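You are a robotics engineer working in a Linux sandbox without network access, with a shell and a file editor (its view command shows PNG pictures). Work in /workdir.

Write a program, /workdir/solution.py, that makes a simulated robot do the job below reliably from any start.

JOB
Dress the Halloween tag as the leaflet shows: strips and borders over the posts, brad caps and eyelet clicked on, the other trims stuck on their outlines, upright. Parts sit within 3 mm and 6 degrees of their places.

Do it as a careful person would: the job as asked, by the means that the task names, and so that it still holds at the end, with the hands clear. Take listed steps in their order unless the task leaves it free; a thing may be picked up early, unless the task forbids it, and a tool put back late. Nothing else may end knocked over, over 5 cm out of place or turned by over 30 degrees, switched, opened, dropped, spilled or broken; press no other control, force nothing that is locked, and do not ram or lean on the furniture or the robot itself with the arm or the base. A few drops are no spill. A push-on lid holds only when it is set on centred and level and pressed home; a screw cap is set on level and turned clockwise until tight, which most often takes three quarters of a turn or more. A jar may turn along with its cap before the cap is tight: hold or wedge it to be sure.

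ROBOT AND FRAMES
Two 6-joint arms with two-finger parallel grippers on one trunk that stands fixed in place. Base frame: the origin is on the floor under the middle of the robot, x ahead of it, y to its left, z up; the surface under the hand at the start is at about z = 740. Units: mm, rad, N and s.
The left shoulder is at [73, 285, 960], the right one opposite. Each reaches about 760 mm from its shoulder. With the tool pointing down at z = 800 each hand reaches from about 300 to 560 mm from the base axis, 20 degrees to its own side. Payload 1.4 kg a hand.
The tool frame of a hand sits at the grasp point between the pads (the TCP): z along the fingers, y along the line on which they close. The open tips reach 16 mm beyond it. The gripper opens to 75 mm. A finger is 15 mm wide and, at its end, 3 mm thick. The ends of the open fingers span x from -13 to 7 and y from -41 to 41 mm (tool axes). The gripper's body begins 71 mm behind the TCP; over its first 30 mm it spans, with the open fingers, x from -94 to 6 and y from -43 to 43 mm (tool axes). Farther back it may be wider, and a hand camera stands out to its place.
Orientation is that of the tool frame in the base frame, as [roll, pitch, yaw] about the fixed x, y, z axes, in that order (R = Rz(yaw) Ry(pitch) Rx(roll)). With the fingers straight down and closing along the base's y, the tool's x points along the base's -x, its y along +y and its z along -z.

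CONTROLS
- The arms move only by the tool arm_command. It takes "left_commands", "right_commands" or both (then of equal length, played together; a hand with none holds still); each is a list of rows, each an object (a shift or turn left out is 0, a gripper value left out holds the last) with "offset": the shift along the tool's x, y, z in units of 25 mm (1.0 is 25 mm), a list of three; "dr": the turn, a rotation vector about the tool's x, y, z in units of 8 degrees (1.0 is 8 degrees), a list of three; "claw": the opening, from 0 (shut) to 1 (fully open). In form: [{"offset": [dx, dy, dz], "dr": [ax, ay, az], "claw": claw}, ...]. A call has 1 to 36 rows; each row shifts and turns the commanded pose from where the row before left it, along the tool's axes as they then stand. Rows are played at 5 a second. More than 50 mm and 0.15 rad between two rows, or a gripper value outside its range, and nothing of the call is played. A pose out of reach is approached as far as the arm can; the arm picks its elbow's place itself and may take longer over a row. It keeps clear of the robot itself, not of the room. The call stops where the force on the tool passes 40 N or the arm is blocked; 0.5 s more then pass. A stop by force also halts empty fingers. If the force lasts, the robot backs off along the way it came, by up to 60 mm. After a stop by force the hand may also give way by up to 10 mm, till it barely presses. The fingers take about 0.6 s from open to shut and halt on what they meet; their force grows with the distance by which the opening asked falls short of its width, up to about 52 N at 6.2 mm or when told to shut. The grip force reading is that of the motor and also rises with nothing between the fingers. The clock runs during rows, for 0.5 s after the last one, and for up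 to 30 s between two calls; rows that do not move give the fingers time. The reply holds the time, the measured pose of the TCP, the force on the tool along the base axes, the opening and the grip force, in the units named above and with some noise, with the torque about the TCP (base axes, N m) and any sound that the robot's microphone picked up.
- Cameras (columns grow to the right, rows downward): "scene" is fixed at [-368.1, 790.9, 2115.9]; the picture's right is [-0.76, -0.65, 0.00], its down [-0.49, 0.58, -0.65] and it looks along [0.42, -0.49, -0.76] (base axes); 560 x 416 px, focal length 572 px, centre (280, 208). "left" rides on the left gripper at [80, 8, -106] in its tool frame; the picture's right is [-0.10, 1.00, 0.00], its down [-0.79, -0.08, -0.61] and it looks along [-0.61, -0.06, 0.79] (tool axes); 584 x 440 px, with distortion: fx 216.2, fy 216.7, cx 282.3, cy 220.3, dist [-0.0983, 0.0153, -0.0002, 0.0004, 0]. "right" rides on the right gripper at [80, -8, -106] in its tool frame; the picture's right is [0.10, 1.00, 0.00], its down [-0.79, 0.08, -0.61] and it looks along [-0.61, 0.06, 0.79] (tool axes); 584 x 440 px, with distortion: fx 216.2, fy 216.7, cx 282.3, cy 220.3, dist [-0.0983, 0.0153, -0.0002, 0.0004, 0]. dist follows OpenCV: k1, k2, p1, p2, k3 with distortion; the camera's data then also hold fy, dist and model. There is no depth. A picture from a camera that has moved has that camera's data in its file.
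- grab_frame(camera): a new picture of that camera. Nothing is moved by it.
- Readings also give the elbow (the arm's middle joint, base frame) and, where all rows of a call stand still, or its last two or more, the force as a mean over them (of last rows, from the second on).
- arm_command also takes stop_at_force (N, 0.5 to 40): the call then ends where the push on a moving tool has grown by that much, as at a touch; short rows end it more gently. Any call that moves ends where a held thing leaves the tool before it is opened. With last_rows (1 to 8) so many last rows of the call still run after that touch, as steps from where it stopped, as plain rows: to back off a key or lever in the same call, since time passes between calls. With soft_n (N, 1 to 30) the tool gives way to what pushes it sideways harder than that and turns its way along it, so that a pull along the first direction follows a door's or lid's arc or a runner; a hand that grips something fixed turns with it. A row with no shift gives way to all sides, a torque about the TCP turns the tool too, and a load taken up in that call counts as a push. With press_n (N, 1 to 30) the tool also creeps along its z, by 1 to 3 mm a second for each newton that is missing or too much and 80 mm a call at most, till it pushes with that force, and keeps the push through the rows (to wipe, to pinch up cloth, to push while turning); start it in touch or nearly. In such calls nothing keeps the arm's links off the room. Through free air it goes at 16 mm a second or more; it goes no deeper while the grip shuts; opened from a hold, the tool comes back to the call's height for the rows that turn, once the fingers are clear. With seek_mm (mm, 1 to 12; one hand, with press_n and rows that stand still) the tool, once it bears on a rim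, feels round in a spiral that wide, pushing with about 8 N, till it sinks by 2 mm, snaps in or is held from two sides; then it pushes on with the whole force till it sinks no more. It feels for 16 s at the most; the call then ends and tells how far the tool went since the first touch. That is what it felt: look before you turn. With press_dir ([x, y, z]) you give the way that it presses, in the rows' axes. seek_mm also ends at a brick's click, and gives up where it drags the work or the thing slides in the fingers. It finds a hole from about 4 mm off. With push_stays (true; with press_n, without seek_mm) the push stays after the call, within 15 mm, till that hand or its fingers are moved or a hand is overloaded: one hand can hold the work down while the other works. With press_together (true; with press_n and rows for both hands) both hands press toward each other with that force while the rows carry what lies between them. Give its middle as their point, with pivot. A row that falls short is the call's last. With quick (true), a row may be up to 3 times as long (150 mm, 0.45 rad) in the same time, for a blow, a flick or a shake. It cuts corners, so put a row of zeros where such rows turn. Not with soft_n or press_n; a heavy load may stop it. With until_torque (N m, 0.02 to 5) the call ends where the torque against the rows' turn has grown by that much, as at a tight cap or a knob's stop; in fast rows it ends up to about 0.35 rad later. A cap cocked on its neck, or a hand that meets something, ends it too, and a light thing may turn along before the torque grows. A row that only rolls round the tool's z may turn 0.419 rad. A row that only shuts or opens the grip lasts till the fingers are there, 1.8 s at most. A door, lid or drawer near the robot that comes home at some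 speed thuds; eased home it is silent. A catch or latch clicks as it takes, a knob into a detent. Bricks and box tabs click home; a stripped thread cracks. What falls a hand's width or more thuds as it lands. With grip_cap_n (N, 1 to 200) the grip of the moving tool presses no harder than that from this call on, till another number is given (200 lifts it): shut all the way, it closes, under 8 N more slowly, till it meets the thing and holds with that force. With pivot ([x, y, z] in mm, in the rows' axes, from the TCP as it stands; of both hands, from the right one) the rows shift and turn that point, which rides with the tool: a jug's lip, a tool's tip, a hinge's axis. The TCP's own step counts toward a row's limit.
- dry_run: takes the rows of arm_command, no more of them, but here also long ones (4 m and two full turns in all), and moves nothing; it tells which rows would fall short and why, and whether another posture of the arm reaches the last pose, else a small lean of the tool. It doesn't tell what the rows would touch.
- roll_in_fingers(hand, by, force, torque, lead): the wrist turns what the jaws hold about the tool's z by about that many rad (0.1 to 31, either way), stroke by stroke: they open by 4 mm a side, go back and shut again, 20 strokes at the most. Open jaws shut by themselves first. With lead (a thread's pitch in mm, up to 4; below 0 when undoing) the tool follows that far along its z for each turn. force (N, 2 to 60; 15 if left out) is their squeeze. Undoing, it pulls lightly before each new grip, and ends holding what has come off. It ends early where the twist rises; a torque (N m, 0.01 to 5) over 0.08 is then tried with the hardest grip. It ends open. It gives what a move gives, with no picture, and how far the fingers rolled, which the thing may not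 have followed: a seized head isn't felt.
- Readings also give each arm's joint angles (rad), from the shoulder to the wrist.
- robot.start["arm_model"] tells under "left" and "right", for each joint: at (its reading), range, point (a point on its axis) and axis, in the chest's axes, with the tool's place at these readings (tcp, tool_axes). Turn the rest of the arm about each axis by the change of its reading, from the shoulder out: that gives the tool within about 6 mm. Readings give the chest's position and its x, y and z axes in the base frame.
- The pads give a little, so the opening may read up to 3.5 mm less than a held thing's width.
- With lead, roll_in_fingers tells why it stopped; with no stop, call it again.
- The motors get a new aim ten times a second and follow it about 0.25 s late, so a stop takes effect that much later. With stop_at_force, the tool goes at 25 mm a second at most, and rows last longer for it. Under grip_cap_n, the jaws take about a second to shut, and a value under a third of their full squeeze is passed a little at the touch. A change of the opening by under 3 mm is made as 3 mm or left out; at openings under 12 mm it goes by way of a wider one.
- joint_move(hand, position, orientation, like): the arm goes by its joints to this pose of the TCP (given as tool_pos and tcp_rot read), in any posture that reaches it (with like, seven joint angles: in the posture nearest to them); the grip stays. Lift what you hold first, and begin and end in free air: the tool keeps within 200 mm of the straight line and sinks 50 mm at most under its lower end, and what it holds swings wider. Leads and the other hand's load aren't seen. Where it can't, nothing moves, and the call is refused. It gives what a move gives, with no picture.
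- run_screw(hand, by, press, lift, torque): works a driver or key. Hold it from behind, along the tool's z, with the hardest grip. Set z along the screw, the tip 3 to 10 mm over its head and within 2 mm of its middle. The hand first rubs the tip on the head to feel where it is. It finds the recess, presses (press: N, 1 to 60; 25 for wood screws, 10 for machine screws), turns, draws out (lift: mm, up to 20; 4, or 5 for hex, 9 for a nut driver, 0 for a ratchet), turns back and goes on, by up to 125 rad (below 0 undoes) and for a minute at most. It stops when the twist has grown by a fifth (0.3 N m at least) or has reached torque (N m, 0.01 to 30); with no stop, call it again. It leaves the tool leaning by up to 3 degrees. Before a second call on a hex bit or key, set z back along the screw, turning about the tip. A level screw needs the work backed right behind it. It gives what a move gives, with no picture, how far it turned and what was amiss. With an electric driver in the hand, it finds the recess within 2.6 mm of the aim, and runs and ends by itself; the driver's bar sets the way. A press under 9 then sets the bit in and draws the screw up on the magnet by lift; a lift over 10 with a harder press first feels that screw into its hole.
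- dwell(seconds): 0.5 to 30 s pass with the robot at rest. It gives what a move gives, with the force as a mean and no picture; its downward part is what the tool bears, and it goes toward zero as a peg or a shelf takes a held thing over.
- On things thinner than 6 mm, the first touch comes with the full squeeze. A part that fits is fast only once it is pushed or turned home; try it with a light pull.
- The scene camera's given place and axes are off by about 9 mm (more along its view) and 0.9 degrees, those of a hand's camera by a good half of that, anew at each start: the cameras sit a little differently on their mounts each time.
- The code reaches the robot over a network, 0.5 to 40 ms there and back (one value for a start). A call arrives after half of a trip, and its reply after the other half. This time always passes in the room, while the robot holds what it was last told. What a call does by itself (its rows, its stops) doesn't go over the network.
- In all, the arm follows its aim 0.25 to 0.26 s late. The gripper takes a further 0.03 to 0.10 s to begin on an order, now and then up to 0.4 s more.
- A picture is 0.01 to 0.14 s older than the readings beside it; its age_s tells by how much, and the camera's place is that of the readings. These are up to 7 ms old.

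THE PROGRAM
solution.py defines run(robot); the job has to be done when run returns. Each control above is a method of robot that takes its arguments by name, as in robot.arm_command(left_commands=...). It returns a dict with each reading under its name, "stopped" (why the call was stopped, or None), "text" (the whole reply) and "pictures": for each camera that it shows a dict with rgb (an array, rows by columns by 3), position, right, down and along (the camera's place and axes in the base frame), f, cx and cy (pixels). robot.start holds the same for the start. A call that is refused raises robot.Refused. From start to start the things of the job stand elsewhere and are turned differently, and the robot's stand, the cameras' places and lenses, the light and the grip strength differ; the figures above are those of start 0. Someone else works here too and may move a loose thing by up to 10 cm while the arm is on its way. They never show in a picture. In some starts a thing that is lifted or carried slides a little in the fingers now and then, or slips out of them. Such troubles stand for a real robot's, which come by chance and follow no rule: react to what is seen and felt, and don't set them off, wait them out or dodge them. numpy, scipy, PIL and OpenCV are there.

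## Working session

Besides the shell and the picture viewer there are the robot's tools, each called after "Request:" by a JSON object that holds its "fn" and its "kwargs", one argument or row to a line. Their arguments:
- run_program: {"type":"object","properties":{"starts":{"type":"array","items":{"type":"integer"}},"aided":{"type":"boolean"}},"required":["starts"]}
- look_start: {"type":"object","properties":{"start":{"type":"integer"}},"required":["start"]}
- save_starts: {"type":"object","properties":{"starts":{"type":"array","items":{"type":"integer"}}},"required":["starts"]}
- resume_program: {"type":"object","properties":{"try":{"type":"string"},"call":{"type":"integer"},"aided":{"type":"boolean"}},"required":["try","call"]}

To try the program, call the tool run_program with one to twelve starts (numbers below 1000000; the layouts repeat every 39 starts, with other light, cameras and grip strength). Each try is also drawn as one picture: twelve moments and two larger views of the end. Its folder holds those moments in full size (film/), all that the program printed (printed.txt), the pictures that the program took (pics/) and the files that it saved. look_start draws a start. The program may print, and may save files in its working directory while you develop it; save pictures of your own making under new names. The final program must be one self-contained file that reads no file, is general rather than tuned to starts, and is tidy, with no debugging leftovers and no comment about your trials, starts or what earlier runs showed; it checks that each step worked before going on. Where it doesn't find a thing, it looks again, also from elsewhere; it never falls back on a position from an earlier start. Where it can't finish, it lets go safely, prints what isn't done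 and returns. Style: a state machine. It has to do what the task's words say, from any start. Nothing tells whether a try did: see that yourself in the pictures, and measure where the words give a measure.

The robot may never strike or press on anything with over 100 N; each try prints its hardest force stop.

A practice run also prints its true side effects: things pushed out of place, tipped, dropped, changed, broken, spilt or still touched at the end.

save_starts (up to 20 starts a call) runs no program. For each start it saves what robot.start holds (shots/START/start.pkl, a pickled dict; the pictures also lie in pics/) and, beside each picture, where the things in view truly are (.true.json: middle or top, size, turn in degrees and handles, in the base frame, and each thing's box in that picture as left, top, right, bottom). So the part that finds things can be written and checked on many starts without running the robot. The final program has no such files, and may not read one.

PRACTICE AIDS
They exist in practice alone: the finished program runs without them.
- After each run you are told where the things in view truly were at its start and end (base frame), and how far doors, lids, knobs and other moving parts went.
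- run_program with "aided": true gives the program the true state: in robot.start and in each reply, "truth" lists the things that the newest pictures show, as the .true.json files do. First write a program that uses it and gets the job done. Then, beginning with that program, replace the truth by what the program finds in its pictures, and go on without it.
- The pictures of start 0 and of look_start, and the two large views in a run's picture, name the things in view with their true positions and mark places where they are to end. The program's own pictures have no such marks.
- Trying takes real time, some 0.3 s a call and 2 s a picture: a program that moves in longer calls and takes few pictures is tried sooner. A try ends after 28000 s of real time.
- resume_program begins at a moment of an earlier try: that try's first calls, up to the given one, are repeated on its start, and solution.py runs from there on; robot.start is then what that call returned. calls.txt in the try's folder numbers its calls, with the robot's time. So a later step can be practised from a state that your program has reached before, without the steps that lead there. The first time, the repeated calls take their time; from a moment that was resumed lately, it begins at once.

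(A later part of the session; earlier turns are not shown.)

```bash
cd /workdir && wc -l src/*.py && cat src/h_job.py
```

```text
   170 src/a_geometry.py
   216 src/b_kit.py
   315 src/c_vision.py
   305 src/d_arm.py
   130 src/e_room.py
   200 src/f_bench.py
   315 src/g_plan.py
   466 src/h_job.py
  2117 total


# ---------------------------------------------------------------- the job

class State(enum.Enum):
    WAKE = "find the tag and learn each arm's errors"
    CHOOSE = "take up the next place on the leaflet"
    SEARCH = "look for parts that are not known"
    APPROACH = "go over the part and find it anew"
    GRIP = "take it and see how it sits in the fingers"
    CARRY = "bring it over its place"
    SEAT = "lower it over its posts or into its hole"
    CLICK = "press it home"
    LAY = "lay it on its outline, or set it aside"
    RELEASE = "let go, and take a trim up again if it lies a little off"
    PRESS = "stick the trim on, with the fingertips"
    CHECK = "see that it sits right"
    RECOVER = "get clear after a setback"
    INSPECT = "look over the whole tag"
    FINISH = "take the hands away and report"
    DONE = "nothing is left"


PARKS = {"left": (250, 480, 960), "right": (260, -370, 960)}        # in the base frame
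# Poses for the left hand, mirrored for the right: place, yaw, tilt and roll in degrees.
TAG_SEEKING = (((340, 150, 920), -25, 10, 0), ((380, 200, 900), -60, 10, 0), ((340, 40, 920), 0, 10, 0))    # base frame
LESSONS = (((-70, 150, 140), -10, -5, 0), ((-100, 170, 80), -85, 5, 0), ((0, 30, 55), -60, 20, 0),
           ((-20, 30, 55), 0, 15, 0), ((-40, 10, 55), -35, -10, 15))
LOOKOUTS = at_height([*itertools.product((-150, -10, 130), (-380, -240, -100, 70, 230)), (215, -290)], BOARD_Z)
HOPS = ((0, 0), (0, 0), (1.6, 0), (-1.6, 0), (0, 1.4), (0, -1.4), (-3, 0), (3, 0), (-4.6, 0))    # along and across the camera's view
RAMP = np.array([0.3, 0.55, 0.8, 1, 1, 1, 0.6, 0.2, 0])
STICKING = 10.0         # N to press a trim on
ALLOWANCES = (0.47, 0.53, 0.6, 0.7)     # the share of the tolerance that a trim may use up, laying after laying
SLIDING = (3.0, 0.8, 3.0), (1.5, 6.0, 1.5)      # how far a part may slide in the fingers, mm and degrees
TRIES, SETBACKS = 24, 60        # approaches for one place, and setbacks in all, before it gives up


def mirror_pose(arm, place, yaw, tilt, roll):
    side = -arm.sign
    return frame(np.multiply(place, (1, side, 1)), tool_turn(side * yaw * DEG, tilt * DEG, side * roll * DEG))


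def hover_over(tool, load=NO_POINTS):
    return raised(shifted(tool, EZ * HOVER), np.r_[FINGERTIP, BODY_SKIN, load], POST_HEIGHT + 7)


def sighting(arm, relief, pick, small):
    """The pose from which a part is made out before it is taken.

    Leant far, the camera meets glare or sees it too flat; a small part must stay in sight between the fingers.
    """
    tool = pick.tool
    tilt = math.atan2(-tool[2, 0], -tool[2, 2])
    for share in (1, 0.7, 0.4):
        steeper = hover_over(tool @ about(FINGERTIP[0], EY * share * (tilt - np.clip(tilt, -8 * DEG, 22 * DEG))))
        for pose in reachable(arm, steeper, 6, 30 if small else 60, 0.03):
            hidden = small and abs((pose - steeper)[:3, 3] @ tool[:3, 1]) > 6
            if not hidden and arm.joints_for(pose)[2] > ELBOW_STEADY and relief.room(pose, pick.gap, 3) > 4:
                return pose
    return hover_over(tool)


def heading_of(tool):
    return math.atan2(-tool[0, 1], tool[1, 1])


class Job:
    """The state machine: one method for each state, which gives the next."""

    def __init__(self, robot):
        self.robot, self.arms = robot, [Arm(robot, "left"), Arm(robot, "right")]
        self.bench, self.places = Bench(), leaflet()
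        self.bench.items = [Item(kind, flat(x, y, STAND_Z)) for kind, x, y in STANDS]
        self.missing, self.lookouts, self.allowances, self.rounds, self.setbacks = [], [], [], 0, 0
        self.place = self.item = self.plan = self.hold = self.goal = self.opening = None

    def run(self):
        state = State.WAKE
        while state is not State.DONE:
            try:
                state = getattr(self, state.name.lower())()
            except (Setback, self.robot.Refused) as why:
                print(f"Setback in {state.name.lower()}: {why}")
                self.setbacks += 1
                state = State.RECOVER if self.setbacks < SETBACKS and state is not State.FINISH else State.FINISH

    # -- moving and looking

    def other(self, arm):
        return self.arms[arm is self.arms[0]]

    def load(self):
        return carry(self.hold.pose, self.item.kind.corners) if self.hold else NO_POINTS

    def move(self, arm, pose, gap=None):
        """Take a hand over everything to a pose."""
        self.arm = arm
        arm.renew_aim()
        relief = Relief(self.bench.bodies(but=self.hold and self.item), arm.base())
        goals = route(arm, relief, arm.pose, pose, max(arm.gap, gap or 0), self.load())
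        if not goals or not arm.allows(goals):
            raise Setback(f"the {arm.side} hand has no way there")
        arm.follow(goals, gap, rest=1)
        if abs(arm.q - goals[-1]).max() > 0.03:
            arm.aim_known = False
            arm.renew_aim()

    def park(self, arm):
        if not arm.parked:
            self.move(arm, arm.base() @ frame(PARKS[arm.side], tool_turn(-arm.sign * 25 * DEG, 10 * DEG)))
            arm.parked = True

    def travel(self, arm, pose, gap=None):
        """The other hand makes way, then this one goes."""
        self.park(self.other(arm))
        self.move(arm, pose, gap)

    def look(self, learn=True, search=0):
        """A picture from the working hand, set right by the tag where that is in view."""
        view = self.arm.snap()
        if self.hold:
            self.item.pose = self.arm.pose @ self.hold.pose
        view.heed(self.bench.blockers())
        view.anchored = self.arm.see_tag(view, search, learn) is not None
        return view

    def look_at(self, point, turn=0):
        arm, pose = viewpoint(self.arms, Relief(self.bench.bodies(), self.arm.base()), point, turn)
        if arm is None:
            return None
        self.travel(arm, pose, FULL_GAP)
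        return self.look()

    def see_hold(self, mm, degrees, learn=True):
        """Look how the part sits in the fingers; the scatter is along the view, across it and in height."""
        view = self.look(learn)
        tool = view.pose @ inv(self.arm.mount())
        self.item.pose = tool @ self.hold.pose
        fit = self.bench.fit(view, self.item, level_spread(self.item.pose, mm, degrees, heading_of(tool)), 4.0)
        if fit.score < 0.7 or not fit.sure:
            slid = self.bench.fit(view, self.item, level_spread(self.item.pose, *SLIDING, heading_of(tool)), 6.0)
            fit = slid if slid.sure and (slid.score > fit.score + 0.17 or not fit.sure) else fit
        if fit.sure:
            self.item.pose, self.hold = fit.pose, Hold(inv(tool) @ fit.pose, self.hold.width)
        return fit.sure

    def still_held(self):
        if abs(self.arm.gap - self.hold.width + 1) > 3:
            raise Setback(f"the {self.item.kind.name} is not between the fingers")

    def align(self, pose):
        """Bring the held part to a pose in the air, as closely as the arm can."""
        arm, kind = self.arm, self.item.kind
        arm.glide(pose @ inv(self.hold.pose))
        arm.steer(pose @ inv(self.hold.pose), carry(self.hold.pose, kind.anchors), 1.0, 1.2, 4)
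        self.still_held()
        self.see_hold(0.3, 0.4)
        arm.steer(pose @ inv(self.hold.pose), carry(self.hold.pose, kind.anchors), 0.7, 1.0, 8)

    def planned(self, ask):
        """What a planner answers for the part in hand; if nothing, one that goes nearer to the joints' limits."""
        return next(filter(None, (ask(Planner(self.arms, self.bench, self.item, margin)) for margin in (0.06, 0.01))), None)

    def recentred(self, tool, hold, learn):
        """The tool's pose for taking the part, shifted to where a new picture shows it."""
        item = self.item
        item.pose = tool @ hold.pose
        fit = self.bench.fit(self.look(learn), item, level_spread(item.pose, (2, 2, 0.4), 1.0), 3.0)
        return shifted(tool, (fit.pose - item.pose)[:3, 3] * (1, 1, 0) * fit.sure)

    def new_round(self, near):
        """List the points to look at for parts, beginning with this one."""
        self.lookouts = [near, *sorted(LOOKOUTS, key=lambda point: norm(point - near))]
        self.rounds += 1

    def lose(self, item):
        self.bench.items = [other for other in self.bench.items if other is not item]
        self.missing += [item] * (not item.kind.round)
        self.new_round(np.r_[item.middle[:2], BOARD_Z])

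    def fault(self, view, place):
        """By how much a placed part is off, as a share of what is allowed; None if it cannot be seen."""
        item = place.item or self.item
        scatter = ((2, 2, 1.5), 2.5) if place.fix is Fix.POSTS else ((2, 2, 0.3), (0.6, 0.6, 3))
        fit = self.bench.fit(view, item, level_spread(item.pose, *scatter), 3.5)
        if not (fit.sure and view.anchored) or place.fix is Fix.POSTS and fit.score < 0.56:
            return None
        item.pose = fit.pose
        turn = lean_of(fit.pose) if item.kind.round else norm(rotvec(inv(place.pose) @ fit.pose))
        high = (carry(fit.pose, item.kind.anchors) - carry(place.pose, item.kind.anchors))[:, 2].max()
        share = max(norm((fit.pose - place.pose)[:2, 3]) / 3, turn / (6 * DEG), high / 3)
        return share / 1.8 if place.fix is Fix.POSTS else share     # on its posts, a part cannot be a little off

    # -- the states

    def wake(self):
        arm = self.arm = next(arm for arm in self.arms if not arm.taught)
        other, views = self.other(arm), []
        arm.start_over(other.base() if other.taught else arm.from_base)
        found = other.taught or self.look(search=200).anchored
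        for pose in TAG_SEEKING:
            if not found:
                self.travel(arm, arm.base() @ mirror_pose(arm, *pose))
                found = self.look(search=200).anchored
        relief = Relief(self.bench.bodies(), arm.base())
        for lesson in LESSONS * found:
            poses = reachable(arm, mirror_pose(arm, *lesson), 18, 220, 0.08)
            pose = next((pose for pose in poses if relief.room(pose, FULL_GAP, 5) > 5), None)
            if pose is not None:
                self.travel(arm, pose)
                view = self.look(search=70 * (len(views) < 2))
                views += [view] * view.anchored
        if len(views) < 3:
            self.arms.reverse()
            self.setbacks += SETBACKS // 6
            raise Setback(f"the {arm.side} hand cannot make out the tag")
        arm.taught = True
        for view in views:
            self.bench.notice(view)
        self.new_round(np.array([-90.0, -270.0, BOARD_Z]))
        return State.CHOOSE if other.taught else State.WAKE

    def choose(self):
        todo = [place for place in self.places if place.item is None]
        if not todo or todo[0].tries >= TRIES:
            return State.FINISH if todo else State.INSPECT
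        self.place = place = todo[0]
        kinds = [place.kind for place in todo]
        if self.lookouts and any(len(self.bench.loose(kind)) < kinds.count(kind) for kind in kinds):
            return State.SEARCH
        self.lookouts, items = [], sorted(self.bench.loose(place.kind), key=lambda item: norm(item.middle - place.pose[:3, 3]))
        for self.item in items:
            self.plan = self.planned(lambda planner: planner.plan(place))
            if self.plan:
                return State.APPROACH
        print(f"No {place.kind.name} is in {'reach' if items else 'sight'}; looking again.")
        place.tries += TRIES // 4
        for item in items:
            view = self.look_at(item.middle, (0, 60, -60)[place.tries // 6 % 3])
            if not (view and self.bench.confirm(view, item)):
                self.lose(item)
        if not items:
            self.new_round(place.pose[:3, 3])
        return State.CHOOSE

    def search(self):
        point = self.lookouts.pop(0)
        view = self.look_at(point, (0, 0, 60, -60)[self.rounds % 4])
        if view:
            for item in list(self.missing):
                pose = self.bench.seek(view, item, point)
                if pose is not None:
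                    item.pose = pose
                    self.missing.remove(item)
                    self.bench.items.append(item)
            self.bench.notice(view)
        return State.CHOOSE

    def approach(self):
        item, old = self.item, self.plan
        self.place.tries += 1
        self.goal, self.allowances = None, list(ALLOWANCES)
        relief = Relief(self.bench.bodies(), old.arm.base())
        self.travel(old.arm, sighting(old.arm, relief, old.pick, item.kind.radius < 25), old.pick.gap)
        if not self.bench.confirm(self.look(), item) or item.kind is not self.place.kind:
            print(f"The {self.place.kind.name} is not where it was.")
            if item.kind is self.place.kind:
                self.bench.failed[item.kind].append(old.pick.tool)
                self.lose(item)
            return State.CHOOSE
        self.plan = plan = self.planned(lambda planner: planner.again(old, self.place))
        if plan is None or self.place.tries > TRIES:
            return State.CHOOSE
        change = inv(old.pick.tool) @ plan.pick.tool
        return State.GRIP if plan.arm is old.arm and norm(change[:3, 3]) < 14 and norm(rotvec(change)) < 17 * DEG else State.APPROACH

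    def grip(self):
        arm, item, tool, hold = self.arm, self.item, self.plan.pick.tool, self.plan.hold
        pads = np.array([(0, side * hold.width / 2, TIP) for side in (1, -1)])
        if norm(rotvec(inv(arm.pose) @ tool)) > 12 * DEG or norm((arm.pose - tool)[:2, 3]) > 20:
            self.move(arm, hover_over(tool), self.plan.pick.gap)
            tool = self.recentred(tool, hold, True)
        if (arm.pose - tool)[2, 3] > 8:
            arm.glide(shifted(tool, EZ * 18), pitch=5, gap=self.plan.pick.gap)
            arm.steer(shifted(tool, EZ * 18), pads, 2.0, 6.0)
            arm.glide(tool)
        arm.steer(tool, pads, 1.2, 0.6)
        tool = self.recentred(tool, hold, False)
        arm.settle(tool, pads, 1.5, 0.8)
        slip = (tool[:3, 3] - arm.pose[:3, 3]) @ tool[:3, :3] * (1, 0, 1)
        arm.grip(0, item.kind.squeeze)
        if abs(arm.gap - hold.width + 1) > 3:
            raise Setback(f"the fingers have not closed on the {item.kind.name}")
        self.hold = Hold(shifted(hold.pose, slip), hold.width)
        arm.glide(shifted(arm.pose, EZ * 8), pitch=2.5)
        arm.glide(hover_over(tool, self.load()), pitch=5)
        self.still_held()
        self.see_hold((1.5, 0.7, 0.7), (1.0, 2.5, 1.0))
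        return State.CARRY

    def carry(self):
        arm, before = self.arm, self.hold
        put = self.planned(lambda planner: planner.put(arm, self.hold, self.plan.place, True))
        if put is None:
            raise Setback(f"the {self.item.kind.name} sits badly in the fingers")
        self.goal, self.opening = put.tool @ self.hold.pose, put.gap
        self.opening += 5 * (self.item.kind is CAT)       # a finger may rest against the bone border, which is fast by then
        self.travel(arm, hover_over(put.tool, self.load()))
        self.still_held()
        self.see_hold(0.5, 0.7)
        change = inv(before.pose) @ self.hold.pose
        if norm(change[:3, 3]) > 2 or norm(rotvec(change)) > 3 * DEG:
            return State.CARRY
        return State.SEAT if self.plan.place.fix in (Fix.POSTS, Fix.CLICK) else State.LAY

    def seat(self):
        arm, kind = self.arm, self.item.kind
        top, arm.snapped = 0.0 if kind is EYELET else POST_HEIGHT, False
        for hop in HOPS:
            goal = shifted(self.goal, rot(EZ * heading_of(arm.pose)) @ (*hop, 0))
            self.align(shifted(goal, EZ * (top + 1.8 - carry(goal, kind.anchors)[:, 2].min())))
            arm.glide(goal @ inv(self.hold.pose), pitch=1.0, rest=1)
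            for pressed in (False, True):
                if pressed:
                    arm.push(carry(self.hold.pose, kind.anchors.mean(0)), (3, 5, 5, 2))
                self.still_held()
                self.see_hold(0.4, (0.7, 0.7 if kind.round else 3.0, 0.7), learn=False)
                if arm.snapped or carry(self.item.pose, kind.anchors)[:, 2].max() < top - (2.0 if pressed else 3.0):
                    return State.CLICK if self.plan.place.fix is Fix.CLICK else State.RELEASE
            arm.glide(shifted(arm.pose, EZ * 4))
        raise Setback(f"the {kind.name} does not go {Fix.POSTS.value if top else 'into its hole'}")

    def click(self):
        for force in (24, 28, 32) if self.item.kind is EYELET else (19, 23, 27):
            if not self.arm.snapped:
                self.arm.push(carry(self.hold.pose, self.item.kind.middle), RAMP * force)
        if not self.arm.snapped:
            raise Setback(f"the {self.item.kind.name} does not click")
        return State.RELEASE

    def lay(self):
        arm, back = self.arm, inv(self.hold.pose)
        arm.glide(shifted(self.goal, EZ * 6) @ back, pitch=4)
        arm.steer(shifted(self.goal, EZ * 6) @ back, carry(self.hold.pose, self.item.kind.anchors), 2.0, 2.5)
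        if self.plan.place.fix is Fix.NONE:
            arm.glide(shifted(self.goal, EZ * -0.7) @ back, pitch=1.5, rest=1)
        else:
            self.align(shifted(self.goal, EZ * 1.2))
        return State.RELEASE

    def release(self):
        arm, item, place = self.arm, self.item, self.plan.place
        self.still_held()
        if place.fix is not Fix.GLUE:
            arm.play([arm.q])
        hold, self.hold = self.hold, None
        item.pose = self.goal if place.fix is Fix.NONE else place.pose
        arm.grip(self.opening)
        if place.fix is Fix.GLUE and self.allowances and (self.fault(self.look(), place) or 0) > self.allowances.pop(0):
            tool = shifted(arm.pose, item.pose[:3, 3] - carry(arm.pose, hold.pose[:3, 3]))
            self.plan = replace(self.plan, hold=hold, pick=Stance(0, tool, self.opening))
            return State.GRIP
        arm.glide(shifted(arm.pose, EZ * 8), hover_over(arm.pose), pitch=3.5)
        if place.fix is Fix.NONE:
            item.distance = math.inf
            self.bench.notice(self.look())
            if item not in self.bench.items:
                self.lose(item)
            return State.CHOOSE
        if place.fix is Fix.GLUE:
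            return State.PRESS
        place.item, item.placed = item, True
        return State.CHECK if place.fix is Fix.POSTS else State.CHOOSE

    def press(self):
        arm, item, turn = self.arm, self.item, self.arm.pose[:3, :3]
        if (self.fault(self.look(), self.place) or 0) > 0.85:
            print(f"The {item.kind.name} is off its outline; taking it again.")
            return State.CHOOSE
        tip = FINGERTIP[0] + EX * 5.5 * np.clip(-turn[2, 0] / 0.1, -1, 1)
        tool = frame(carry(item.pose, EZ * item.kind.height) - turn @ tip, turn)
        arm.grip(0, FREE_GRIP)
        if arm.gap > 3:
            raise Setback("the fingers do not shut")
        arm.glide(shifted(tool, EZ * 5), pitch=4)
        arm.steer(shifted(tool, EZ * 5), tip[None], 0.2 * np.ptp(item.kind.outline, axis=0).min(), 5.0)
        arm.glide(shifted(tool, -1.5 * EZ), pitch=2.5)
        arm.push(tip, RAMP * STICKING)
        if abs(arm.miss(tool, tip[None])[1]) > 3.5:
            raise Setback(f"the fingertips have not met the {item.kind.name}")
        arm.glide(shifted(arm.pose, EZ * 4), hover_over(tool), pitch=4)
        arm.grip(FULL_GAP)
        self.place.item, item.placed = item, True
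        return State.CHECK

    def check(self):
        place, item = self.place, self.item
        fault = self.fault(self.look(), place) if self.arm.pose[2, 2] < -0.88 else None
        for turn in (0, 60, -60):
            if fault is None or turn == 0 and fault > 0.6:
                view = self.look_at(place.pose[:3, 3], turn)
                fault = view and self.fault(view, place)
        if fault is None or fault > (0.72 if place.fix is Fix.GLUE and place.tries < 6 else 0.85):
            print(f"The {item.kind.name} is not right; taking it again.")
            place.item, item.placed = None, False
        elif item.kind is CAT:
            for later in self.places:
                later.pose = blend(later.pose, item.pose @ inv(place.pose) @ later.pose, 0.5 * (later.kind is BAT))
        return State.CHOOSE

    def recover(self):
        arm = self.arm
        if self.item and self.plan:
            putting = self.hold and self.goal is not None
            self.bench.failed[self.item.kind].append(self.goal @ inv(self.hold.pose) if putting else self.plan.pick.tool)
        if self.hold and abs(arm.gap - self.hold.width + 1) > 3:
            self.item.pose, self.hold = arm.pose @ self.hold.pose, None
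            self.lose(self.item)
        if not self.hold and self.plan and arm.gap < self.plan.pick.gap - 3:
            arm.grip(self.plan.pick.gap)
        arm.glide(hover_over(shifted(arm.pose, EZ * (8 - HOVER)), self.load()), pitch=4)
        arm.renew_aim()
        if not self.hold:
            return State.CHOOSE if all(arm.taught for arm in self.arms) else State.WAKE
        self.still_held()
        self.see_hold(2.0, 8.0)
        self.item.pose = arm.pose @ self.hold.pose
        plan = self.planned(lambda planner: planner.aside(arm, self.hold, self.place))
        if plan is None:
            return State.FINISH
        self.plan = replace(plan, pick=self.plan.pick)
        return State.CARRY

    def inspect(self):
        faults = {}
        for point in ((-50, 0, 0), (30, 0, 0)):
            view = self.look_at(np.array(point, float))
            for place in self.places:
                fault = view and place.fix is Fix.GLUE and self.fault(view, place)
                faults.setdefault(place, []).extend([fault] if fault else [])
        for place, found in faults.items():
            if place.fix is Fix.GLUE and (not found or np.mean(found) > 0.9):
                print(f"The {place.kind.name} has moved; taking it again.")
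                place.item.placed, place.item = False, None
        return State.FINISH if all(place.item for place in self.places) else State.CHOOSE

    def finish(self):
        for arm in self.arms:
            with contextlib.suppress(Setback, self.robot.Refused):
                if self.hold and arm is self.arm:
                    room = Relief(self.bench.bodies(but=self.item)).over(carry(arm.pose, np.r_[self.load(), FINGERTIP]))
                    arm.glide(shifted(arm.pose, -EZ * room))
                    arm.grip(self.hold.width + 8)
                    self.hold = None
                    arm.glide(hover_over(arm.pose))
        for arm in self.arms:
            with contextlib.suppress(Setback, self.robot.Refused):
                self.park(arm)
        undone = [place for place in self.places if place.item is None]
        print("\n".join(f"Not done: the {place.kind.name} is not {place.fix.value}." for place in undone) or "The tag is dressed.")
        return State.DONE


def run(robot):
    Job(robot).run()
```

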